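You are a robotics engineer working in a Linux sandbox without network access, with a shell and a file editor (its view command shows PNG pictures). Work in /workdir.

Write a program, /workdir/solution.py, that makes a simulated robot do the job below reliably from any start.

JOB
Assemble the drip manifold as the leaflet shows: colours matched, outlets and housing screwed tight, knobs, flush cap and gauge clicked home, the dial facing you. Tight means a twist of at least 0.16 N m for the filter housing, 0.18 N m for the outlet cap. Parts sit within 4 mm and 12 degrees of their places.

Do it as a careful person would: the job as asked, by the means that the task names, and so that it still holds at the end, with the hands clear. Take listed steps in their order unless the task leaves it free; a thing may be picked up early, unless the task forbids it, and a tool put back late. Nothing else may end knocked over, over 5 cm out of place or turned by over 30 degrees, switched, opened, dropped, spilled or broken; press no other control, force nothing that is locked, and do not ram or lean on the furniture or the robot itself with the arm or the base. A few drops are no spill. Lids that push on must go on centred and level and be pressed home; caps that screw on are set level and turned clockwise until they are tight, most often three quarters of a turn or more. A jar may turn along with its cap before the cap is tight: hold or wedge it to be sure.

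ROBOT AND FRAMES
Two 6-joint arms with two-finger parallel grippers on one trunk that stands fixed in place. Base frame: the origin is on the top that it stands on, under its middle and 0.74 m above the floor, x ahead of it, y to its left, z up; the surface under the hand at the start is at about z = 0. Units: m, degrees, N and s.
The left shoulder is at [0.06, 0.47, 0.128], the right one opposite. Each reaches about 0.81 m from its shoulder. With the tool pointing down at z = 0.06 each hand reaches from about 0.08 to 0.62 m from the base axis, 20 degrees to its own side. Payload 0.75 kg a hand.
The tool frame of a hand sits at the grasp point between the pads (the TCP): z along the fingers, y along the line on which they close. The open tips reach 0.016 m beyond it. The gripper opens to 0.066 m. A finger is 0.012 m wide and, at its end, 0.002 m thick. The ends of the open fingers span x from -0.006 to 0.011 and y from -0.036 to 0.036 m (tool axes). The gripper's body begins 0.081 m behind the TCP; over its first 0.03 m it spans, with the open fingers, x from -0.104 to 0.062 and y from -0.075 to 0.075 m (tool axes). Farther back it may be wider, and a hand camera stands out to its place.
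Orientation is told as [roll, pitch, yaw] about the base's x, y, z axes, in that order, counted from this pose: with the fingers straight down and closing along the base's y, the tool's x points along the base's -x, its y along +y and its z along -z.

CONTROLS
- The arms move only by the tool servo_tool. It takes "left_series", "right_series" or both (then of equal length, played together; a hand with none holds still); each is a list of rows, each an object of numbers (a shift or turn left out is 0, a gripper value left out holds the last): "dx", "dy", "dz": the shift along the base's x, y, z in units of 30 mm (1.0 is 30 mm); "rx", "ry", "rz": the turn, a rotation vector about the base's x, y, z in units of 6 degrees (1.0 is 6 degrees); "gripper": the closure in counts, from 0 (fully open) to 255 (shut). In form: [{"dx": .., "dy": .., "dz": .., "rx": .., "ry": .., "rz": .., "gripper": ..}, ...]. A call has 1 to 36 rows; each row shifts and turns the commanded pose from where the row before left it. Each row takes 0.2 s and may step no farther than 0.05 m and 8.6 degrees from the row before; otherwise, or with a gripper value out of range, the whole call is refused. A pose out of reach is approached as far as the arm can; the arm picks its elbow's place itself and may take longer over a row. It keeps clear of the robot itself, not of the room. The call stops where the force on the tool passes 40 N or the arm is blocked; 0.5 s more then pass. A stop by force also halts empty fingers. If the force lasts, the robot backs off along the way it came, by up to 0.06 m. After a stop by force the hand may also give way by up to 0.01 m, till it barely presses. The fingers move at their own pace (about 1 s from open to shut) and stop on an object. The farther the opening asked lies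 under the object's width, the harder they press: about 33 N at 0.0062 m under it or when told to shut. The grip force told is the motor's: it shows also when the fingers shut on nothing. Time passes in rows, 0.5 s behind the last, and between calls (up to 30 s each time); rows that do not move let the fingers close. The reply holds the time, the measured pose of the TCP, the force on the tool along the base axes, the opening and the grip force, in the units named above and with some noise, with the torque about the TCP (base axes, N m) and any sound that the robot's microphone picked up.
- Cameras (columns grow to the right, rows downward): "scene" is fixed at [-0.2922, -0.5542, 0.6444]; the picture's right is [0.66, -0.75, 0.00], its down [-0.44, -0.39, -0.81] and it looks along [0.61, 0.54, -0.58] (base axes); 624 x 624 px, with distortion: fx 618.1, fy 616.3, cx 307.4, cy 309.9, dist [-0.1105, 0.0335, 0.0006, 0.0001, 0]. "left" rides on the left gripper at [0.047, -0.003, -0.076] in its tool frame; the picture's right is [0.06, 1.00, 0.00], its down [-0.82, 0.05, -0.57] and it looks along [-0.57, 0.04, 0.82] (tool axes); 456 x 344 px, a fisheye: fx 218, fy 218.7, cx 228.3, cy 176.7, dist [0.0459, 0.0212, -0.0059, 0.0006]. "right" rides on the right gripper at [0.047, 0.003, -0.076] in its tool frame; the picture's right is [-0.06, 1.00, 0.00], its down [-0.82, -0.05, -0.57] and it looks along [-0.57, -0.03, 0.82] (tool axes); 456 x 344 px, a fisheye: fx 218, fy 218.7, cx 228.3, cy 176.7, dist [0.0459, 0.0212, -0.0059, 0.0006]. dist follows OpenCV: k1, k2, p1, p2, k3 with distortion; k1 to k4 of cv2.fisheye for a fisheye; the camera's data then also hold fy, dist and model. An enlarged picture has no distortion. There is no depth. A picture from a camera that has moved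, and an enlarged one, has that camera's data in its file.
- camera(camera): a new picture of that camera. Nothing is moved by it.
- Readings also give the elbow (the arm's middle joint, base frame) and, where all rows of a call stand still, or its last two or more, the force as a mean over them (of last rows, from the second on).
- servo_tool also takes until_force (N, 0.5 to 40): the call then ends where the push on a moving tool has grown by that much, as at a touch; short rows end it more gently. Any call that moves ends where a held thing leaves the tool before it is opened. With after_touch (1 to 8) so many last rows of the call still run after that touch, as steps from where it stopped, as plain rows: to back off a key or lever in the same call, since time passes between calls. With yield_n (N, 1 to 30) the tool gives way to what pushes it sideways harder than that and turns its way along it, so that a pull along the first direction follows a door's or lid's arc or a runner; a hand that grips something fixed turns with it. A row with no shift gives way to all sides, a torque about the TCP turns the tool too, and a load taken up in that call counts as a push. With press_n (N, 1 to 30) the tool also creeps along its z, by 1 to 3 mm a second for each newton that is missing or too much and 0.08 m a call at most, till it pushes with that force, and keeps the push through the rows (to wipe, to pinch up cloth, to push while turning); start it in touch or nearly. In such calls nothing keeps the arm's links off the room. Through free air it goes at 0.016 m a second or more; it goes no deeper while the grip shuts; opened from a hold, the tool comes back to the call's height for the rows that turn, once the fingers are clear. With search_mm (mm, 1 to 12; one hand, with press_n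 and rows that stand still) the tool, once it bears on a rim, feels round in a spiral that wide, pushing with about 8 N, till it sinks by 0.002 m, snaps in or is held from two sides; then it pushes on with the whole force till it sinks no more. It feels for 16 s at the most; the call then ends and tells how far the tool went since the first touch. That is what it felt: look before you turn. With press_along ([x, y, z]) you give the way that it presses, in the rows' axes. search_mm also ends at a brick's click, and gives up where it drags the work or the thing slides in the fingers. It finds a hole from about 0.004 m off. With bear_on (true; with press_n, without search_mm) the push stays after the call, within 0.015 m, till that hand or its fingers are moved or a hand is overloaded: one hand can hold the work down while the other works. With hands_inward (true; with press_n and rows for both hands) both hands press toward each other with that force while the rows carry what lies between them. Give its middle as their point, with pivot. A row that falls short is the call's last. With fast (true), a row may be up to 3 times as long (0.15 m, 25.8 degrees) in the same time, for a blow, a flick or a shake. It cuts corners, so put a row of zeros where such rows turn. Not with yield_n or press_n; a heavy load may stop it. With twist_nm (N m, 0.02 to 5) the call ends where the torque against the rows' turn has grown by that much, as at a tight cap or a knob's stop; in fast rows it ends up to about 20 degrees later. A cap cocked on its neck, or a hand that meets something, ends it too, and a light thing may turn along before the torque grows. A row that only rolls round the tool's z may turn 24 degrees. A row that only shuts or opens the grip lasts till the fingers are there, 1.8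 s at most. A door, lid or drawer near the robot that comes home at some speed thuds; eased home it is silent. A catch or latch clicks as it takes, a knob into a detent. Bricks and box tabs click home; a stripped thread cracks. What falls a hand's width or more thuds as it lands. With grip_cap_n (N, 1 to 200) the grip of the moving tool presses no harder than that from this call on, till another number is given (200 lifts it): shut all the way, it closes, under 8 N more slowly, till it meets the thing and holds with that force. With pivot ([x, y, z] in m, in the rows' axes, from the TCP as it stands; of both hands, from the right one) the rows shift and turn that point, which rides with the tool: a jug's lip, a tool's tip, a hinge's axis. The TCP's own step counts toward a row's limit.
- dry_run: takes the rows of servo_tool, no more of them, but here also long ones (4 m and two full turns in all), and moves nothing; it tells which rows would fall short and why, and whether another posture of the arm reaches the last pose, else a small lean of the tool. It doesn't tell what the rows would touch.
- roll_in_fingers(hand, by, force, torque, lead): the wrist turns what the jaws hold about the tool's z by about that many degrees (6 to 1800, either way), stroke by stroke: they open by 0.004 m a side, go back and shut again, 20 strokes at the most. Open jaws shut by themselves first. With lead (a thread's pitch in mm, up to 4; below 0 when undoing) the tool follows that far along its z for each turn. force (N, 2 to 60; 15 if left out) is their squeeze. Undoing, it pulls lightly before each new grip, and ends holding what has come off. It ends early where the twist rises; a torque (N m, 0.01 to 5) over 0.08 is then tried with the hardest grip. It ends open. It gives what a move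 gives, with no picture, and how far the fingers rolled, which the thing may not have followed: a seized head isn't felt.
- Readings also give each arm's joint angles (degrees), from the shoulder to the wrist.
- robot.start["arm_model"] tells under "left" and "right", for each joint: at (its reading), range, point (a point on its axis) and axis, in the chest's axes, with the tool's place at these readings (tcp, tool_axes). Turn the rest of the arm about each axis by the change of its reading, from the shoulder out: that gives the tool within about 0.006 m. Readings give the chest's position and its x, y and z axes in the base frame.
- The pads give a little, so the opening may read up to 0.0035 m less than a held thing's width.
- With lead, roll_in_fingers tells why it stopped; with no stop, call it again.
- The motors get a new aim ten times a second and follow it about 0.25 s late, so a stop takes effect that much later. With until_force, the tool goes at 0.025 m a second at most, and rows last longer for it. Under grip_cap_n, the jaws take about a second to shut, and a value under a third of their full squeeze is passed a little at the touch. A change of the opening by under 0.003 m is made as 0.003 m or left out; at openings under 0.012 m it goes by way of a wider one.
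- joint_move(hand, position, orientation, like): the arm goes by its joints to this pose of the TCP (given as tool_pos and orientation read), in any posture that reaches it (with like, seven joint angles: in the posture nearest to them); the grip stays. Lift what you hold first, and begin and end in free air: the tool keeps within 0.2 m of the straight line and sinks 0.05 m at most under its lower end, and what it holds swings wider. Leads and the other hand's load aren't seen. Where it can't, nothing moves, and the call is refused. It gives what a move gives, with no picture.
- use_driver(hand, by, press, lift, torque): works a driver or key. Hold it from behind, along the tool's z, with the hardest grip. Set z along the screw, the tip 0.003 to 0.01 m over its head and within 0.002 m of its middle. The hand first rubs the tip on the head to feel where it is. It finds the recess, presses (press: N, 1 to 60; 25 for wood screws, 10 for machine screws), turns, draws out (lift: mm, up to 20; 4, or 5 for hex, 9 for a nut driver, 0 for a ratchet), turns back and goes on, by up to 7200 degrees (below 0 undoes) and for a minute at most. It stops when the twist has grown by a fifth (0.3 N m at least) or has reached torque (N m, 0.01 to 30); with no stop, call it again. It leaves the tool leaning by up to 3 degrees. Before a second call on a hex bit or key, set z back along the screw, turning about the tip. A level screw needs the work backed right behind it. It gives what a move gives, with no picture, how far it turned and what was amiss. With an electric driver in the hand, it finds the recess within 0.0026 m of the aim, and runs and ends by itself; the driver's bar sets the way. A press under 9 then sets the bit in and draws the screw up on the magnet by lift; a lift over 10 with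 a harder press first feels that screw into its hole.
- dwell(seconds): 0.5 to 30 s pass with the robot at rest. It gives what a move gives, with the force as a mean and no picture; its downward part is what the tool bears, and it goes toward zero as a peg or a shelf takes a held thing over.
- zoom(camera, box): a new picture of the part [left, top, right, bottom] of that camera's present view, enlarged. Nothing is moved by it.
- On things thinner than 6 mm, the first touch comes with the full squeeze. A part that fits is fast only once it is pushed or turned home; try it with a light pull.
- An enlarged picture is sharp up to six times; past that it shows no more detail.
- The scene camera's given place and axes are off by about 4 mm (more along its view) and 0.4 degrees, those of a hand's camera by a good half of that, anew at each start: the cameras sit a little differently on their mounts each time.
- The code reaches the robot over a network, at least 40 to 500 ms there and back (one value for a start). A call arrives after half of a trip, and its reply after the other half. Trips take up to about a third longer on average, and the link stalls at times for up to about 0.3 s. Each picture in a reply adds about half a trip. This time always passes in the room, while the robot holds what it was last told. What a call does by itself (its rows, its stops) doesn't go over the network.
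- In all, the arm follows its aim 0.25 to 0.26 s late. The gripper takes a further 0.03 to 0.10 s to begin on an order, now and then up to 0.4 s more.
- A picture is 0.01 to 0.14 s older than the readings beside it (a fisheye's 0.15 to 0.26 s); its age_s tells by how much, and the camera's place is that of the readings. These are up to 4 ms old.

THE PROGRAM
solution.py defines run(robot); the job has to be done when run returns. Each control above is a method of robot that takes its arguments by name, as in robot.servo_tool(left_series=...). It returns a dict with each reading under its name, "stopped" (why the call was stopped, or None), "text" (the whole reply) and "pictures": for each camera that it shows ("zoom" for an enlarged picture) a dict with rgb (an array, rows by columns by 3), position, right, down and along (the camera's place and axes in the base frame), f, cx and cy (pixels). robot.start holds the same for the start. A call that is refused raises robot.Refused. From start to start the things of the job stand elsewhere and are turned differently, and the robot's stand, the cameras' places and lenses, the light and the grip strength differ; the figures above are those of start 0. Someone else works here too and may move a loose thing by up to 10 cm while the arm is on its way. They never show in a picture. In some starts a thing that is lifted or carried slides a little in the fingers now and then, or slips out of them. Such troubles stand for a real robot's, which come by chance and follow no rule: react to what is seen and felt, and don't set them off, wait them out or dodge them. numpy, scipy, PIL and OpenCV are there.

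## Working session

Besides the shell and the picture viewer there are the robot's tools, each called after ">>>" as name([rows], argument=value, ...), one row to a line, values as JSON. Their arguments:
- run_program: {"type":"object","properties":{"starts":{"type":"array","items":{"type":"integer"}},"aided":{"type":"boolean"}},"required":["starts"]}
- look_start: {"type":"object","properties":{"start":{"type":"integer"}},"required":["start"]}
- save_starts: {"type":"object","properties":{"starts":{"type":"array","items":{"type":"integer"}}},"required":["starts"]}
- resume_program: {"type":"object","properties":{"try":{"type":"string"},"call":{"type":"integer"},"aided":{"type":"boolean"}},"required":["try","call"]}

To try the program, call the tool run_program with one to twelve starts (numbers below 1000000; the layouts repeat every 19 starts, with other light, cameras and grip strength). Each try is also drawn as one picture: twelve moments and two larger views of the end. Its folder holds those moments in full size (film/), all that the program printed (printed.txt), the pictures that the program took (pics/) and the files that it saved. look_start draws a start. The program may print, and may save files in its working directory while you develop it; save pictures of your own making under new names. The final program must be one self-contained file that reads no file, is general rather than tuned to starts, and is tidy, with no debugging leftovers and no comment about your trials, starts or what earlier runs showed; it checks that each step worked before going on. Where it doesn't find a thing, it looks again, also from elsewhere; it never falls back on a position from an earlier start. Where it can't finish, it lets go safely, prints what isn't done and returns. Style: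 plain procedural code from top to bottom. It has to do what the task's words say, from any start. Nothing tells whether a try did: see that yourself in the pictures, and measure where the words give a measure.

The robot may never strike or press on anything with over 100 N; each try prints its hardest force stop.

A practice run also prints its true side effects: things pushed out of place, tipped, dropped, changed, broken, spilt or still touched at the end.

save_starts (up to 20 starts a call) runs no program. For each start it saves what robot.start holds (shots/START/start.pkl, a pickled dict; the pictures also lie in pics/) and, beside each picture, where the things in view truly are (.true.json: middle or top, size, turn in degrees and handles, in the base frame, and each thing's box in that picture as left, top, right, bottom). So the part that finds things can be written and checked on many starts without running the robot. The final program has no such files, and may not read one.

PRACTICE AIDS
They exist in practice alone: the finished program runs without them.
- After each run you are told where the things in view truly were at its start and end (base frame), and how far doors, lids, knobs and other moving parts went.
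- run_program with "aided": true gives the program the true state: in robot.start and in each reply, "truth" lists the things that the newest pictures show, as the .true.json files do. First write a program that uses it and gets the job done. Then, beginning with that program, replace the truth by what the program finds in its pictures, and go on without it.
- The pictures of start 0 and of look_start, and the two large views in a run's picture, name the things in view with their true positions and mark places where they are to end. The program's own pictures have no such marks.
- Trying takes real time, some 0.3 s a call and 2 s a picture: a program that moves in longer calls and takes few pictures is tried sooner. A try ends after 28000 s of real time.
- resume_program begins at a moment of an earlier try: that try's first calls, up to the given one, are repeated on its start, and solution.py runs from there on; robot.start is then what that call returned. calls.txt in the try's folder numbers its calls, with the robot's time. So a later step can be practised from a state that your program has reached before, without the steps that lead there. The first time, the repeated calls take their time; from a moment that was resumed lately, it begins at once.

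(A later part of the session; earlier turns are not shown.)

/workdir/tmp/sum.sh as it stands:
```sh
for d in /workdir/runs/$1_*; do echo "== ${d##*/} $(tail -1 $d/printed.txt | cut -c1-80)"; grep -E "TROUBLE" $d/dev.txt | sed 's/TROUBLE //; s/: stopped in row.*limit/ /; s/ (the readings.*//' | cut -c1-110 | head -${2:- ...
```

View /workdir/tmp/m.png

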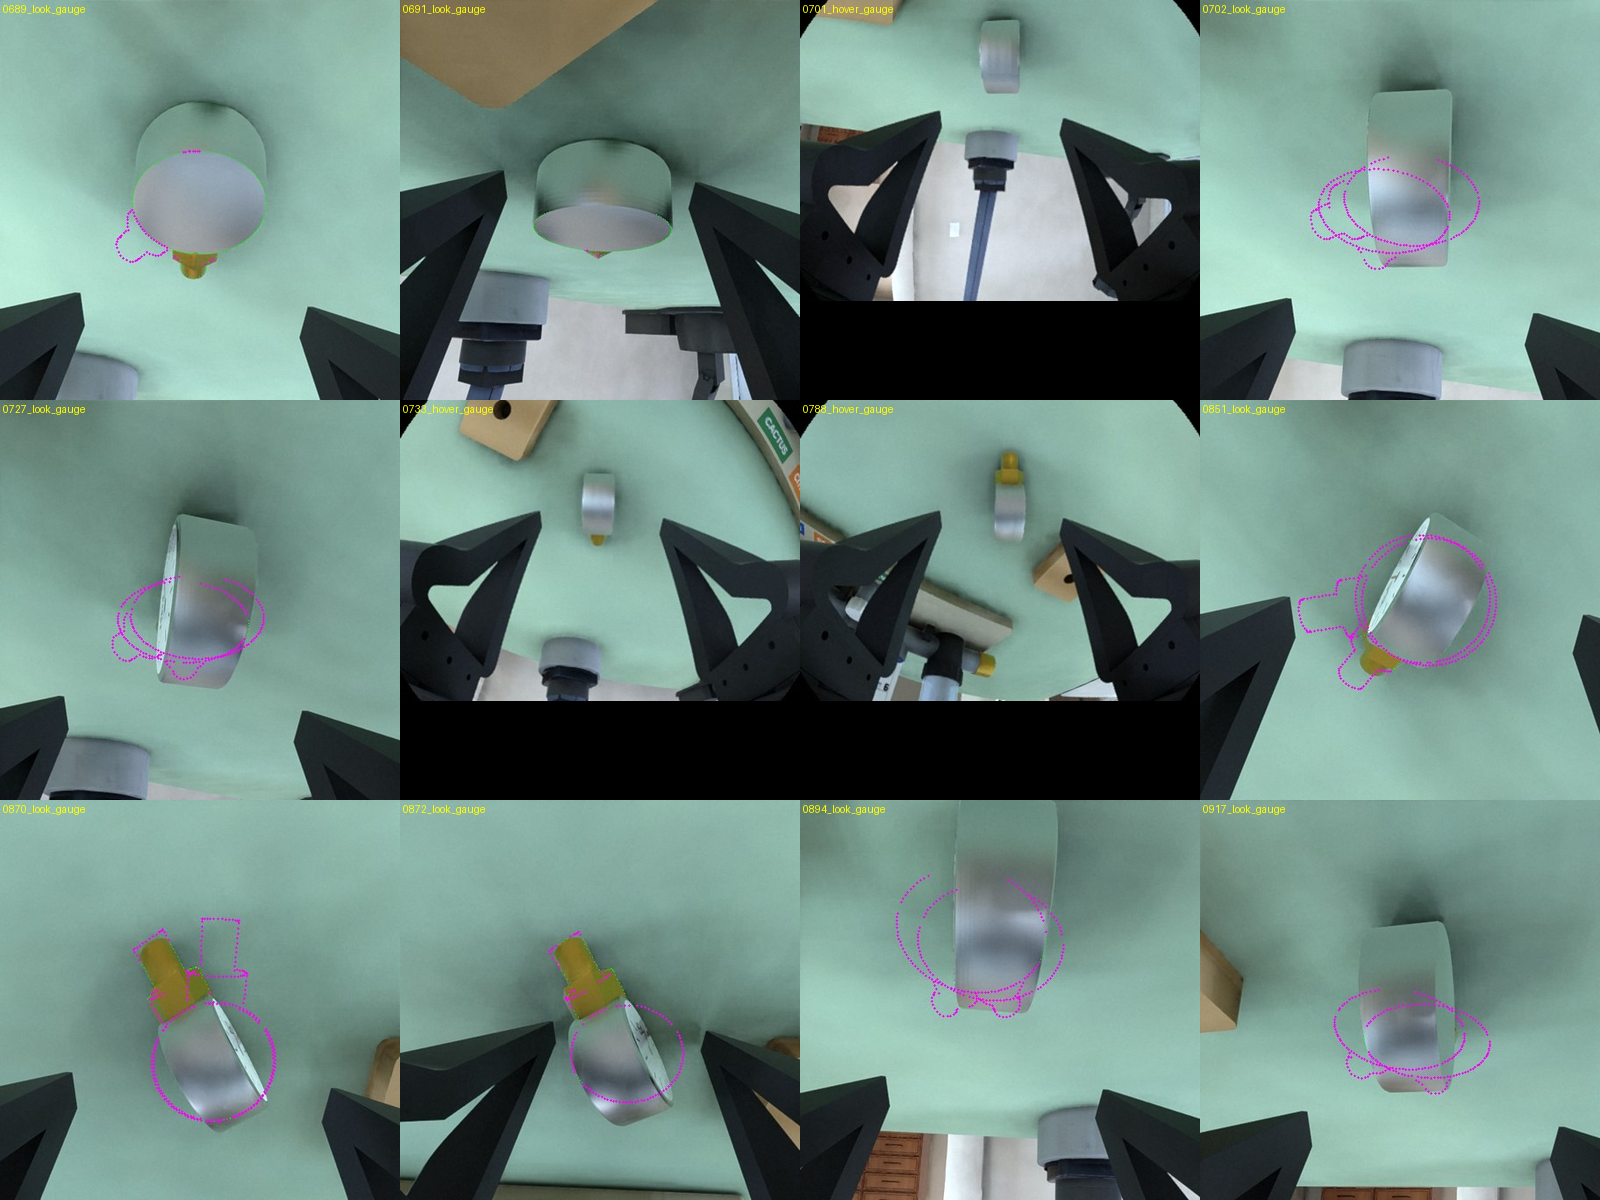

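```bash
cd /workdir; bash tmp/sum.sh 039 4 | grep -v "^== .*xx"; grep -n -B8 -A4 "passed its limit" runs/039_start53/dev.txt | cut -c1-200; awk '/STEP 15/,/over gauge/' runs/039_start58/dev.txt | cut -c1-230 | grep -v board | head -50;  grep -B6 -A3 "cannot get at" runs/039_start6[03]/dev.txt | cut -c18-220
```

```text
== 039_start53 The manifold is assembled.
== 039_start55 The manifold is assembled.
== 039_start58 The manifold is assembled.
#648 the gauge is not where it was
#652 the gauge is not where it was
#657 what was taken for the gauge does not look like it
== 039_start59 Not done: gauge, green marker, orange marker, blue marker, red marker.
#693 the gauge left the fingers
#702 what was taken for the gauge does not look like it
#727 what was taken for the gauge does not look like it
#733 the gauge is not where it was
== 039_start60 The manifold is assembled.
#589 the hand cannot get at the housing
== 039_start61 The manifold is assembled.
== 039_start63 The manifold is assembled.
#326 what was taken for the cap does not look like it
#560 the hand cannot get at the housing
== 039_start65 The manifold is assembled.
== 039_start68 The manifold is assembled.
== 039_start69 The manifold is assembled.
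== 039_start70 The manifold is assembled.
#104 what was taken for the knob does not look like it
== 039_start73 The manifold is assembled.
#58 the knob is not where it was
#63 what was taken for the knob does not look like it
302-#382 dip [-0.23  0.33  7.94] aim 5.00 t 779.90 F [4.8 6.2 6.6] T [0.01 0.07 0.01] open 34.10 33.00
303-#383 sunk [-0.12  0.19  7.64] t 781.10 F [-0.2 -1.3  7.9] T [-0.16  0.09 -0.08] open 34.10 32.80
304-#383 strokes -80.00 10.00
305-#384 stroke 9.97 total 9.97 [ 0.26 -0.05  6.19]  t 782.80 F [-12.98 -21.04  -4.07] T [ 0.4  -0.12  0.14] open 34.10 32.80
306-#388 board right match 0.81 336 surprise 0.97 move [ 0.01 -0.8   0.17] [ 0.14 -0.02 -0.14]
307-#388 regrip [-1.56  0.57  1.37] [ 0.92  2.   -0.02]
308-#389 shut t 791.30 F [-20.15 -18.46  -1.64] T [ 0.16 -0.28 -0.15] open 34.30 33.00
309-#390 stroke 91.01 total 100.98 [-0.34  0.37  6.29]  t 795.60 F [-18.45 -27.51  -2.27] T [ 0.76 -0.16  0.15] open 34.30 33.10
310:#391    reply: stopped in row 1 (right hand): the force on the tool passed its limit at 40 N (the readings are from after the stop); the commanded pose is now the measured one | heard None []
311-#394 board right match 0.81 337 surprise 0.60 move [-0.05  0.13  0.09] [ 0.09 -0.   -0.07]
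312-#394 regrip [ 0.33 -0.91 -0.57] [ 1.15  2.6  -0.03]
313-#395 regrip [0.67 2.31 6.78] [ 0.53 -0.27  0.06]
314-#396 regrip [-1.4  -0.97 -5.29] [-0.34  0.39  0.08]
#646 CHECKPOINT STEP 15 gauge t 1634 cpu 59
#646 TAKE None gauge left [0.28 0.55 0.01] cost 2.85 tilts 0.00 0.00 room 12.00 t 1405.20
#648 gone gauge [0.28 0.55 0.01]
#648 TROUBLE the gauge is not where it was
#648 CHECKPOINT trouble t 1642 cpu 61
#650 TAKE None gauge left [0.34 0.56 0.01] cost 27.08 tilts 45.00 45.00 room 9.91 t 1415.80
#652 TROUBLE the gauge is not where it was
#652 CHECKPOINT trouble t 1649 cpu 63
#654 TAKE None gauge left [0.35 0.59 0.01] cost 28.81 tilts 30.00 60.00 room 6.15 t 1424.10
#657 gauge flipped True
#657 look 0.00 likeness 0.20 1.00
#657 TROUBLE what was taken for the gauge does not look like it
#657 CHECKPOINT trouble t 1657 cpu 64
#659 TAKE None gauge left [0.57 0.31 0.01] cost 20.71 tilts 45.00 45.00 room 9.91 t 1432.00
#662 gauge flipped False
#662 look 0.87 likeness 0.87 1.00
#662 miss [  2.78   2.3  -55.04] [ 0.46 -1.72  1.81]
#664 look 1.00 likeness 0.76 1.00
#664 miss [2.13 0.18 0.01] [ 0.14 -0.04 -0.07]
#665 shut t 1443.50 F [-2.65 -0.82  7.66] T [0.14 0.2  0.23] open 42.60 32.90
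#667 in hand [-5.64  0.1  -3.87 -0.13 -1.21 -0.13] match 0.45 9
#668 CHECKPOINT over gauge t 1682 cpu 66
dev.txt-#585 look 0.71 likeness 0.95 1.00
dev.txt-#585 miss [-2.15  0.51 -6.99] [ 0.81  0.76 -0.48]
dev.txt-#587 look 0.68 likeness 0.96 1.00
dev.txt-#587 miss [-2.48  0.95 -7.32] [ 0.95  1.08 -0.12]
dev.txt-#589 look 0.68 likeness 0.96 1.00
dev.txt-#589 miss [-2.74  1.35 -7.55] [ 0.82  0.51 -0.33]
dev.txt:#589 TROUBLE the hand cannot get at the housing
dev.txt-#589 CHECKPOINT trouble t 1383 cpu 56
dev.txt-#593 board left match 0.67 97 surprise 1.23 move [ 0.66 -0.93  0.91] [-0.14 -0.    0.06]
dev.txt-#593 things  rack[ 0.31 -0.36]/1/1.77  stand[0.27 0.19]/0/1.14  gauge[ 0.17 -0.21]/90/1.06  housing[0.47 0.31]/97/1.08  flush cap[0.54 0.31]/0/0.97

dev.txt-#557 board left match 0.86 308 surprise 3.02 move [-0.98 -0.63  0.36] [-0.32  0.12  0.09]
dev.txt-#557 check 0.88 122 [-0.05  0.04  0.26 -0.14 -0.01  0.  ]
dev.txt-#557 CHECKPOINT STEP 13 housing t 1333 cpu 47
dev.txt-#557 TAKE None housing left [0.23 0.45 0.03] cost 30.42 tilts 38.77 60.00 room 12.00 t 1075.40
dev.txt-#560 look 0.96 likeness 0.95 1.00
dev.txt-#560 miss [  1.42   0.14 -59.57] [ -3.26 -15.22  -6.49]
dev.txt:#560 TROUBLE the hand cannot get at the housing
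dev.txt-#560 CHECKPOINT trouble t 1347 cpu 53
dev.txt-#564 board left match 0.80 106 surprise 0.43 move [-0.1  -0.42  0.35] [-0.06  0.01 -0.01]
dev.txt-#564 things  rack[ 0.4 -0.3]/0/1.70  stand[0.22 0.24]/0/1.04  flush cap[0.27 0.11]/0/0.89  gauge[0.1  0.28]/90/1.13  housing[0.23 0.45]/96/1.09  gauge[0.47 0.55]/90/0.54  knob[0.42 0.43]/0/0.52
```

```bash
cd /workdir; ls; wc -l src/*; ls dev exp tmp | head -150
```

```text
build.py
dev
exp
pics
runs
shots
solution.py
src
start0
tmp
v.sh
   109 src/s1_math.py
   260 src/s2_vision.py
    62 src/s3_shapes.py
   173 src/s4_arm.py
   108 src/s5_sight.py
   255 src/s6_find.py
   141 src/s7_move.py
   177 src/s8_plan.py
   398 src/s9_handle.py
   180 src/sa_survey.py
   242 src/sb_run.py
  2105 total
dev:
__pycache__
ba.py
ba1.py
ba2.py
ba3.py
ba4.py
ba5.py
base.py
bias.py
coarse.py
f.sh
fric.py
hooks.py
kin.py
lag.py
lg.py
mani.py
off.py
rec.py
t1.py
t10.py
t11.py
t12.py
t13.py
t14.py
t15.py
t16.py
t17.py
t18.py
t19.py
t2.py
t20.py
t21.py
t22.py
t23.py
t24.py
t25.py
t26.py
t27.py
t28.py
t29.py
t3.py
t30.py
t31.py
t32.py
t33.py
t34.py
t35.py
t36.py
t37.py
t38.py
t39.py
t4.py
t40.py
t41.py
t42.py
t43.py
t44.py
t45.py
t46.py
t47.py
t48.py
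t49.py
t5.py
t50.py
t51.py
t52.py
t53.py
t54.py
t55.py
t56.py
t57.py
t58.py
t59.py
t6.py
t60.py
t61.py
t62.py
t63.py
t64.py
t65.py
t7.py
t8.py
t9.py
vis.py

exp:
common.py
e1.py
e10.py
e11.py
e12.py
e13.py
e14.py
e2.py
e3.py
e4.py
e5.py
e6.py
e7.py
e8.py
e9.py
skills.py

tmp:
R.npy
a.png
a.txt
a0.txt
a1.txt
b.png
b.txt
ba2.pkl
c.png
cal.pkl
ed.py
ed1.py
ed2.py
ed3.py
ed4.py
ed5.py
fix.pkl
lay0.pkl
lay1.pkl
lay10.pkl
lay11.pkl
lay12.pkl
lay13.pkl
lay14.pkl
lay15.pkl
lay16.pkl
lay17.pkl
lay18.pkl
lay2.pkl
lay3.pkl
lay4.pkl
lay5.pkl
lay6.pkl
lay7.pkl
lay8.pkl
lay9.pkl
m.png
m0.png
m1.png
m2.png
m3.png
mc
mc0.txt
mc1.txt
```

```bash
cd /workdir; cat src/s1_math.py src/s2_vision.py src/s3_shapes.py
```

```text
"""Assembles the drip manifold as its leaflet shows.

Every thing is described by a few rods and boxes. Their edges are matched with the hand cameras' pictures. That tells
where the parts lie, how they sit in the fingers and, from the manifold, where the hands truly are.
Poses are 4x4 matrices in metres, in the base frame. Shapes are given in millimetres.
"""
from collections import namedtuple
from itertools import product

import cv2
import numpy as np
from numpy.linalg import inv, norm
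from scipy.optimize import minimize
from scipy.spatial.transform import Rotation

MM = 0.001
DEG = np.pi / 180
HANDS = ('left', 'right')
UP, DOWN = (0, 0, 1), [0, 0, -1]


class Trouble(Exception):
    """A step did not work."""


class Record:
    """Named values."""

    def __init__(self, **values):
        vars(self).update(values)


# ---------------------------------------------------------------- poses

def unit(v):
    v = np.asarray(v, float)
    return v / (norm(v, axis=-1, keepdims=True) + 1e-15)


def shifted(x=0.0, y=0.0, z=0.0):
    pose = np.eye(4)
    pose[:3, 3] = x, y, z
    return pose


def turned(x=0.0, y=0.0, z=0.0):
    """The turn by a rotation vector."""
    pose = np.eye(4)
    pose[:3, :3] = cv2.Rodrigues(np.array([x, y, z], float))[0]
    return pose


def from_twist(twist):
    return shifted(*twist[:3]) @ turned(*twist[3:])


def to_twist(pose):
    return np.r_[pose[:3, 3], Rotation.from_matrix(pose[:3, :3]).as_rotvec()]


def difference(goal, pose):
    """Shift and turn, along the base's axes, that take pose to goal."""
    return np.r_[goal[:3, 3] - pose[:3, 3], Rotation.from_matrix(goal[:3, :3] @ pose[:3, :3].T).as_rotvec()]


def is_near(pose, other, distance, angle):
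    way = difference(pose, other)
    return norm(way[:3]) < distance and norm(way[3:]) < angle


def carry(pose, points):
    return np.asarray(points, float) @ pose[:3, :3].T + pose[:3, 3]


def moved_to(pose, point):
    return shifted(*(point - pose[:3, 3])) @ pose


def turned_about(frame, angle):
    """The turn about a frame's z that looks clockwise from above."""
    return frame @ turned(z=-angle) @ inv(frame)


def wrap(angle):
    return (angle + np.pi) % (2 * np.pi) - np.pi


def heading(vector):
    return np.arctan2(vector[1], vector[0])


def angle_between(a, b):
    return np.arccos(np.clip(unit(a) @ unit(b), -1, 1))


def aligning(a, b):
    """The least turn that lays direction a on direction b."""
    return turned(*unit(np.cross(a, b)) * angle_between(a, b))


def tilt_of(tool):
    """How far the fingers are from pointing straight down."""
    return np.arccos(np.clip(-tool[2, 2], -1, 1))


def pointing(point, yaw, lean=0.0):
    """A tool pose with the fingers down, then leaned so that they point ahead, along the yaw."""
    return shifted(*point) @ turned(z=yaw) @ turned(y=np.pi - lean)


# ---------------------------------------------------------------- cameras

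def project(pic, points):
    """Pixels of points that are given in the camera's frame."""
    points = np.asarray(points, float)
    if pic.get('model') == 'fisheye':
        off_axis = norm(points[..., :2], axis=-1) + 1e-12
        angle = np.arctan2(off_axis, points[..., 2])
        scale = angle * np.polyval([*pic['dist'][::-1], 1], angle ** 2) / off_axis
    else:
        scale = 1 / np.maximum(points[..., 2], 1e-4)
    return points[..., :2] * scale[..., None] * (pic['f'], pic.get('fy', pic['f'])) + (pic['cx'], pic['cy'])


def rays(pic, pixels):
    """Unit rays through pixels, in the camera's frame."""
    flat = (np.asarray(pixels, float) - (pic['cx'], pic['cy'])) / (pic['f'], pic.get('fy', pic['f']))
    if pic.get('model') != 'fisheye':
        return unit(np.concatenate([flat, np.ones_like(flat[..., :1])], -1))
    angle = bent = norm(flat, axis=-1, keepdims=True) + 1e-12
    for _ in range(8):
        angle = bent / np.polyval([*pic['dist'][::-1], 1], angle ** 2)
    return np.concatenate([flat / bent * np.sin(angle), np.cos(angle)], -1)


def pixels_of(pic, points):
    return project(pic, carry(inv(pic['pose']), points))


def at_height(pic, pixels, z):
    """Where the rays through pixels meet a level plane."""
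    eye, along = pic['pose'][:3, 3], rays(pic, pixels) @ pic['pose'][:3, :3].T
    return eye + along * ((z - eye[2]) / np.minimum(along[..., 2:], -1e-3))


def in_view(pic, pixels, margin=4):
    """Which pixels lie in the picture and beside the fingers."""
    height, width = pic['hidden'].shape
    inside = (pixels >= margin).all(-1) & (pixels < (width - margin, height - margin)).all(-1)
    u, v = np.clip(pixels.round().astype(int), 0, (width - 1, height - 1)).T
    return inside & ~pic['hidden'][v, u].T


def softened(pic, stride=1):
    """The picture, blurred for reading it at every so many pixels."""
    if stride not in pic['soft']:
        pic['soft'][stride] = cv2.GaussianBlur(pic['rgb'].astype(np.float32), (0, 0), 0.8 * stride)
    return pic['soft'][stride]


def colours_at(pic, pixels, stride=1):
    u, v = np.moveaxis(pixels.astype(np.float32), -1, 0)
    return cv2.remap(softened(pic, stride), u, v, cv2.INTER_LINEAR, borderMode=cv2.BORDER_REPLICATE)


def contrast(step, mean):
    """A step of colour as one of brightness and two of hue. Shadows hardly change the hue, so it counts for more."""
    return step / (mean + 20) @ np.array([[1 / 3, 2.1, -1.2], [1 / 3, -2.1, -1.2], [1 / 3, 0, 2.4]], np.float32)


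def along_step(found, wanted):
    """How much of a contrast is the wanted one. A slight step of brightness may be reversed by a shadow."""
    parts = found * unit(wanted)
    reversible = (abs(wanted[..., 0]) < 0.5) & (parts[..., 0] < 0)
    return parts.sum(-1) - 1.7 * parts[..., 0] * reversible


# ---------------------------------------------------------------- shapes and their edges

# A solid is the unit cylinder or the unit cube, mapped by its frame. Edges to be matched: t(op), b(ottom), s(ides).
Solid = namedtuple('Solid', 'round frame colour edges')


def rod(colour, radius, z0, z1, edges='', x=0, y=0):
    frame = shifted(x * MM, y * MM, (z0 + z1) / 2 * MM) @ np.diag([radius * MM, radius * MM, (z1 - z0) / 2 * MM, 1])
    return Solid(True, frame, np.array(colour, float), edges)


def box(colour, x0, x1, y0, y1, z0, z1, edges=''):
    low, high = np.array([x0, y0, z0]) * MM, np.array([x1, y1, z1]) * MM
    return Solid(False, shifted(*(low + high) / 2) @ np.diag([*(high - low) / 2, 1]), np.array(colour, float), edges)


def placed(shape, pose):
    return [solid._replace(frame=pose @ solid.frame) for solid in shape]


def cast(solids, along, up):
    """Depth, shaded colour and number of the solid that each ray from the origin meets."""
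    depth, colour, which = np.full(len(along), 9.0), np.zeros((len(along), 3)), np.full(len(along), -1)
    for number, solid in enumerate(solids):
        middle = solid.frame[:3, 3]
        beyond = middle @ middle - (solid.frame[:3, :3] ** 2).sum()
        near = np.flatnonzero(along @ middle > np.sqrt(beyond)) if beyond > 0 else np.arange(len(along))
        if not len(near):
            continue
        back = inv(solid.frame)
        eye, ray = back[:3, 3], along[near] @ back[:3, :3].T + 1e-12
        enter, leave = (-np.sign(ray) - eye) / ray, (np.sign(ray) - eye) / ray
        if solid.round:
            a, b = (ray[:, :2] ** 2).sum(1), ray[:, :2] @ eye[:2]
            square = b * b - a * (eye[:2] @ eye[:2] - 1)
            root = np.sqrt(np.maximum(square, 0))
            enter[:, 0] = enter[:, 1] = np.where(square > 0, (-b - root) / a, 9)
            leave[:, 0] = leave[:, 1] = (root - b) / a
        face, far = enter.argmax(1), enter.max(1)
        hit = (far < leave.min(1)) & (far > 0) & (far < depth[near])
        near, far, ray, face = near[hit], far[hit], ray[hit], face[hit]
        normal = -np.sign(ray) * np.eye(3)[face]
        if solid.round:
            normal[face < 2, :2] = (eye + ray * far[:, None])[face < 2, :2]
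        depth[near], which[near] = far, number
        colour[near] = solid.colour * (0.72 + 0.28 * unit(normal @ back[:3, :3]) @ up)[:, None]
    return depth, colour, which


def outline(solid, per_radian):
    """Points along a solid's edges as seen from the origin, and the edges' directions, on the unit solid."""
    counts = norm(solid.frame[:3, :3], axis=0) * per_radian / max(norm(solid.frame[:3, 3]), 0.05)
    points, tangents, lines = [np.zeros((0, 3))], [np.zeros((0, 3))], []
    for z, name in ((1, 't'), (-1, 'b')):
        if name in solid.edges and solid.round:
            around = np.linspace(0, 2 * np.pi, int(np.clip(6.3 * counts[0], 10, 160)), endpoint=False)
            points.append(np.c_[np.cos(around), np.sin(around), np.full(len(around), z)])
            tangents.append(np.c_[-np.sin(around), np.cos(around), 0 * around])
        elif name in solid.edges:
            lines += [((0, -1, z), 0), ((0, 1, z), 0), ((-1, 0, z), 1), ((1, 0, z), 1)]
    if 's' in solid.edges and solid.round:
        eye = inv(solid.frame)[:2, 3]
        if norm(eye) > 1.2:
            sides = heading(eye) + np.arccos(1 / norm(eye)) * np.array([-1, 1])
            lines += [((np.cos(side), np.sin(side), 0), 2) for side in sides]
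    elif 's' in solid.edges:
        lines += [((x, y, 0), 2) for x in (-1, 1) for y in (-1, 1)]
    for middle, axis in lines:
        count = int(np.clip(2 * counts[axis], 2, 120))
        tangents.append(np.tile(np.eye(3)[axis], (count, 1)))
        points.append(middle + tangents[-1] * ((np.arange(count)[:, None] + 0.5) / count * 2 - 1))
    return np.vstack(points), np.vstack(tangents)


def normals_of(pic, points, tangents):
    along = unit(project(pic, points + 1e-4 * unit(tangents)) - project(pic, points))
    return np.c_[-along[:, 1], along[:, 0]]


def visible_edges(pic, shape, pose, backdrop, spacing=4):
    """The edges that the picture should show: points in the shape's frame, normals in the picture, colour steps."""
    to_camera = inv(pic['pose'])
    solids = placed(shape, to_camera @ pose)
    outlines = [outline(solid, pic['f'] / spacing) for solid in solids]
    owner = np.concatenate([np.full(len(points), number) for number, (points, _) in enumerate(outlines)])
    points = np.vstack([carry(solid.frame, points) for solid, (points, _) in zip(solids, outlines)])
    tangents = np.vstack([tangents @ solid.frame[:3, :3].T for solid, (_, tangents) in zip(solids, outlines)])
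    keep = (points[:, 2] > 0.02) & in_view(pic, project(pic, points))
    points, tangents, owner = points[keep], tangents[keep], owner[keep]
    pixels, normals = project(pic, points), normals_of(pic, points, tangents)
    beside = rays(pic, np.vstack([pixels + normals * off for off in (0.7, -0.7, 2.2, -2.2)]))
    depth, colour, which = cast(solids + placed(backdrop, to_camera), beside, to_camera[:3, 2])
    depth, colour, which = depth.reshape(4, -1), colour.reshape(4, -1, 3), which.reshape(4, -1)
    steps = contrast(colour[0] - colour[1], colour[:2].mean(0))
    keep = (which[:2] == owner).any(0) & (which[:2] == which[2:]).all(0) & (which >= 0).all(0)
    keep &= (depth[:2].min(0) > norm(points, axis=1) * (1 - 14 / pic['f']) - MM) & (norm(steps, axis=1) > 0.12)
    return Record(points=carry(inv(to_camera @ pose), points[keep]), normals=normals[keep], steps=steps[keep])


def seek_edges(pic, pixels, edges, reach):
    """How far along its normal each edge is found, and how clearly."""
    stride = int(np.ceil(reach / 8))
    offsets = np.arange(-np.ceil(reach / stride) - 2, np.ceil(reach / stride) + 3) * stride
    grid = pixels[:, None] + edges.normals[:, None] * offsets[:, None]
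    sideways = edges.normals[:, None, ::-1] * (1.2, -1.2) * stride
    profile = sum(colours_at(pic, grid + side * sideways, stride) for side in (-1, 0, 1)) / 3
    slope = contrast(profile[:, 2:] - profile[:, :-2], profile[:, 1:-1])
    clarity = along_step(slope, edges.steps[:, None])
    rise = clarity * (profile[:, 1:-1].mean(2) + 20)
    clarity = clarity * np.clip(clarity / (norm(slope, axis=2) + 1e-6), 0, 1) ** 2
    peak = (rise[:, 1:-1] >= rise[:, 2:]) & (rise[:, 1:-1] > rise[:, :-2])
    clarity = np.where(peak, np.minimum(clarity[:, 1:-1], 0.6 * norm(edges.steps, axis=1)[:, None]), 0)
    rows, best = np.arange(len(pixels)), (clarity * np.exp(-0.7 * (offsets[2:-2] / reach) ** 2)).argmax(1)
    before, top, after = rise[rows, best], rise[rows, best + 1], rise[rows, best + 2]
    between = np.clip(0.5 * (before - after) / np.minimum(before - 2 * top + after, -1e-6), -0.5, 0.5)
    return offsets[2:-2][best] + between * stride, np.clip((clarity[rows, best] - 0.025) / 0.1, 0, 1)


def fit_shape(pic, shape, pose, backdrop, doubt, reaches=(8, 6, 4, 3), guess=None):
    """Moves a pose, within its covariance (of a twist in its own frame), until the edges lie on the picture's."""
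    twist = np.zeros(6) if guess is None else to_twist(inv(pose) @ guess)
    prior, to_camera = inv(doubt), inv(pic['pose'])
    for turn, reach in enumerate(reaches):
        if turn % 2 == 0:
            edges = visible_edges(pic, shape, pose @ from_twist(twist), backdrop)
        if len(edges.points) < 10:
            return Record(pose=pose, twist=np.zeros(6), doubt=doubt, match=0.0, count=0, middle=np.zeros(3))
        pixels = pixels_of(pic, carry(pose @ from_twist(twist), edges.points))
        offsets, clarity = seek_edges(pic, pixels, edges, reach)
        found = pixels + edges.normals * offsets[:, None]
        for width in reach * np.array([1, 0.6, 0.4, 0.3]):
            frame = to_camera @ pose @ from_twist(twist)
            points = carry(frame, edges.points)
            pixels = project(pic, points)
            miss = ((found - pixels) * edges.normals).sum(1)
            slopes = np.stack([((project(pic, points + 1e-5 * axis) - pixels) * edges.normals).sum(1) / 1e-5
                               for axis in frame[:3, :3].T], 1)
            slopes = np.c_[slopes, np.cross(edges.points, slopes)]
            weights = clarity / (1 + (miss / width) ** 2) ** 2 / 4
            knowledge = slopes.T @ (slopes * weights[:, None]) + prior
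            step = np.linalg.solve(knowledge, slopes.T @ (weights * miss) - prior @ twist)
            twist = to_twist(from_twist(twist) @ from_twist(step))
    matched = (clarity > 0.05) & (abs(miss) < max(1.5, 0.4 * reach))
    DEV.overlay(pic, pixels, matched)  #D
    return Record(pose=pose @ from_twist(twist), twist=twist, doubt=inv(knowledge), match=matched.mean(),
                           count=int(matched.sum()), middle=edges.points.mean(0))


def best_shift(pic, shape, pose, backdrop, reach, stride=2):
    """The shift in the picture, up to reach pixels, at which a shape's edges match best, and how well they do."""
    edges = visible_edges(pic, shape, pose, backdrop, 2 * stride)
    if len(edges.points) < 10:
        return np.zeros(2), 0.0
    image = softened(pic, stride)
    slopes = np.dstack([contrast(cv2.Sobel(image, -1, *order), image) for order in ((1, 0), (0, 1))]) * (stride / 4)
    count = int(reach / stride)
    span = count * stride
    slopes = np.pad(slopes, ((span, span), (span, span), (0, 0)))
    pixels = pixels_of(pic, carry(pose, edges.points)).round().astype(int)
    some = np.linspace(0, len(pixels) - 1, min(len(pixels), 250)).astype(int)
    score = 0
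    for (u, v), normal, step in zip(pixels[some], edges.normals[some], edges.steps[some]):
        window = slopes[v:v + 2 * span + 1:stride, u:u + 2 * span + 1:stride]
        rise = along_step(window[..., :3] * normal[0] + window[..., 3:] * normal[1], step)
        score = score + np.clip(rise, 0, 0.25) * (rise ** 2 / (np.einsum('ijk,ijk->ij', window, window) + 1e-9)) ** 2
    row, column = np.unravel_index(score.argmax(), score.shape)
    return (np.array([column, row]) - count) * stride, score.max() / len(some)


def find_shape(pic, shape, pose, backdrop, doubt):
    """Fits a shape, after a search for it that is as wide as its covariance calls for."""
    points = visible_edges(pic, shape, pose, backdrop).points
    guess, reaches = pose, (6, 4, 3, 3)
    if len(points) >= 10:
        lever = np.c_[np.eye(3), np.cross(np.eye(3), points.mean(0)).T]
        distance = norm(carry(pose, points.mean(0)) - pic['pose'][:3, 3])
        blur = np.sqrt(np.trace(lever @ doubt @ lever.T) / 2) * pic['f'] / distance
        if blur > 2.5:
            shift, _ = best_shift(pic, shape, pose, backdrop, min(4 * blur, 90), 2 if blur < 14 else 3)
            pixel = pixels_of(pic, carry(pose, points)).mean(0)
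            guess = pic['pose'] @ aligning(rays(pic, pixel), rays(pic, pixel + shift)) @ inv(pic['pose']) @ pose
            reaches = (12, 8, 6, 5, 4, 3)
    return fit_shape(pic, shape, pose, backdrop, doubt, reaches, guess)


def spread(shifts, turns, frame=np.eye(4)):
    """A twist's covariance, from standard deviations (mm, degrees) along the axes of a frame and about them."""
    lever = np.kron(np.eye(2), frame[:3, :3])
    lever[:3, 3:] = np.cross(frame[:3, 3], frame[:3, :3].T).T
    lever = lever * np.r_[np.broadcast_to(shifts, 3) * MM, np.broadcast_to(turns, 3) * DEG]
    return lever @ lever.T


# ---------------------------------------------------------------- the things

GREY, BLACK, HOLE, WHITE = (100, 103, 108), (30, 32, 34), (11, 11, 13), (163, 166, 166)
BRASS, WOOD, CLEAR, STEEL = (155, 125, 38), (165, 127, 84), (126, 147, 160), (140, 140, 143)
BOARD, TABLE, MIRROR = (138, 134, 112), (116, 140, 119), (100, 120, 103)
COLOURS = {'green': (48, 100, 62), 'orange': (165, 92, 37), 'blue': (37, 73, 128), 'red': (130, 33, 39)}
GROUND = [box(TABLE, -2000, 2000, -2000, 2000, -10, 0)]

# The manifold's frame lies on the table under the first outlet: x away from the robot, y to its left.
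LINES = (0, -64, -128, -192)
VALVE_X, LABEL_X, RAIL_X, PORT_Y, FILTER_Y, BOARD_TOP = -45.2, -70, 43, 60, 124, 18.2


def manifold_shape(labels):
    shape = [box(BOARD, -82, 58, -240, 184, 0, BOARD_TOP), box(BLACK, 33.2, 52.5, -220, 28, 18, 42.3, 'ts')]
    pipe = [rod(GREY, 16.5, -215, 170), rod(GREY, 19, -236, -215), rod(BRASS, 18, 170, 196, 'tbs')]
    shape += placed(pipe, shifted(z=37.5 * MM) @ turned(x=-np.pi / 2))
    for y, label in zip(LINES, labels):
        shape += [box(COLOURS[label], LABEL_X - 8.5, LABEL_X + 8.5, y - 24, y + 24, 18, BOARD_TOP + 0.05, 't'),
                  rod(GREY, 16, 37, 63, y=y), rod((120, 123, 130), 13.35, 63, 78, 't', y=y),
                  rod((45, 46, 50), 8.4, 78, 78.05, 't', y=y), box(GREY, VALVE_X, 0, y - 7, y + 7, 24, 40),
                  rod(GREY, 11, 18, 47, 't', VALVE_X, y), rod(BRASS, 3.3, 47, 56, 'tbs', VALVE_X, y),
                  box(HOLE, RAIL_X - 2.6, RAIL_X + 2.6, y - 7.4, y + 7.4, 42.3, 42.35, 't')]
    shape += [rod(GREY, 11.7, 37, 70.7, y=PORT_Y), rod((45, 95, 170), 10, 70.7, 72.2, 't', y=PORT_Y),
              rod(BLACK, 6.4, 72.2, 72.25, 't', y=PORT_Y), rod(BLACK, 24, 18, 62.4, 'ts', y=FILTER_Y),
              rod(BLACK, 19, 62.4, 74.2, 'ts', y=FILTER_Y), rod(HOLE, 13.45, 74.2, 74.25, 't', y=FILTER_Y)]
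    return shape + [box(BLACK, -24, 24, y - 5, y + 5, 18, 40.5) for y in (88, -32, -160)]


# The markers lean a little in their rack.
RACK_SLOTS = [shifted(x * MM, 0, 17 * MM) @ turned(y=3 * DEG) @ shifted(z=-12 * MM) for x in (-69, -23, 23, 69)]


def part_shape(kind, colour=None):
    """A part as it stands in the manifold, with the origin at its lower end."""
    tint = COLOURS.get(colour)
    if kind == 'knob':
        return [rod((120, 124, 124), 12.1, 0, 14.7, 'bs'), rod((190, 193, 193), 12.1, 14.7, 15, 't')]
    if kind == 'insert':
        return [rod(tint, 7.4, 0, 16.3, 'bs'), rod(tint, 12.5, 16.3, 24.2, 'tbs')]
    if kind == 'cap':
        return [rod(BLACK, 18, 0, 23, 'tbs'), rod(BLACK, 3, 23, 42, 'ts')]
    if kind == 'screen':
        return [rod(WHITE, 13, 0, 8.5, 'tbs'), rod(GREY, 12.8, 8.5, 50, 's'), rod(WHITE, 13, 50, 58, 'tbs'),
                rod(BLACK, 8.5, 58, 58.05, 't')]
    if kind == 'housing':
        return [rod(BLACK, 27, 0, 18, 'tbs'), rod(CLEAR, 23.1, 18, 59.3, 'ts'), rod(CLEAR, 4.9, 59.3, 69, 'ts')]
    if kind == 'flush cap':
        return [rod(BRASS, 11, 0, 15, 'tbs')]
    if kind == 'gauge':
        case = [rod(WHITE, 22, -10.2, -10, 'b'), rod(MIRROR, 22, -10, 10), rod(STEEL, 22, 10, 10.2, 't')]
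        stem = [rod(BRASS, 5.8, 0, 15, 'bs'), rod(BRASS, 10, 15, 25, 'bs')]
        return stem + placed(case, shifted(z=45 * MM) @ turned(y=np.pi / 2))
    if kind == 'stand':
        return [box(WOOD, -28, 28, -28, 28, 0, 18, 't'), rod(BLACK, 6.6, 18, 18.05, 't')]
    if kind == 'rack':
        return [box(WOOD, -95, 95, -25.3, 25.3, 0, 28, 't')]
    flag = [box(tint, -2, 2, -22, 22, 74.5, 95.5, 's'), box(tint, -2, 2, -16.5, 16.5, 69, 101, 'tb')]
    corners = [rod(tint, 5.5, -2, 2, 'tbs', -z, y) for z in (74.5, 95.5) for y in (-16.5, 16.5)]
    return [box(tint, -2, 2, -7, 7, 0, 69, 'bs')] + flag + placed(corners, turned(y=np.pi / 2))
```

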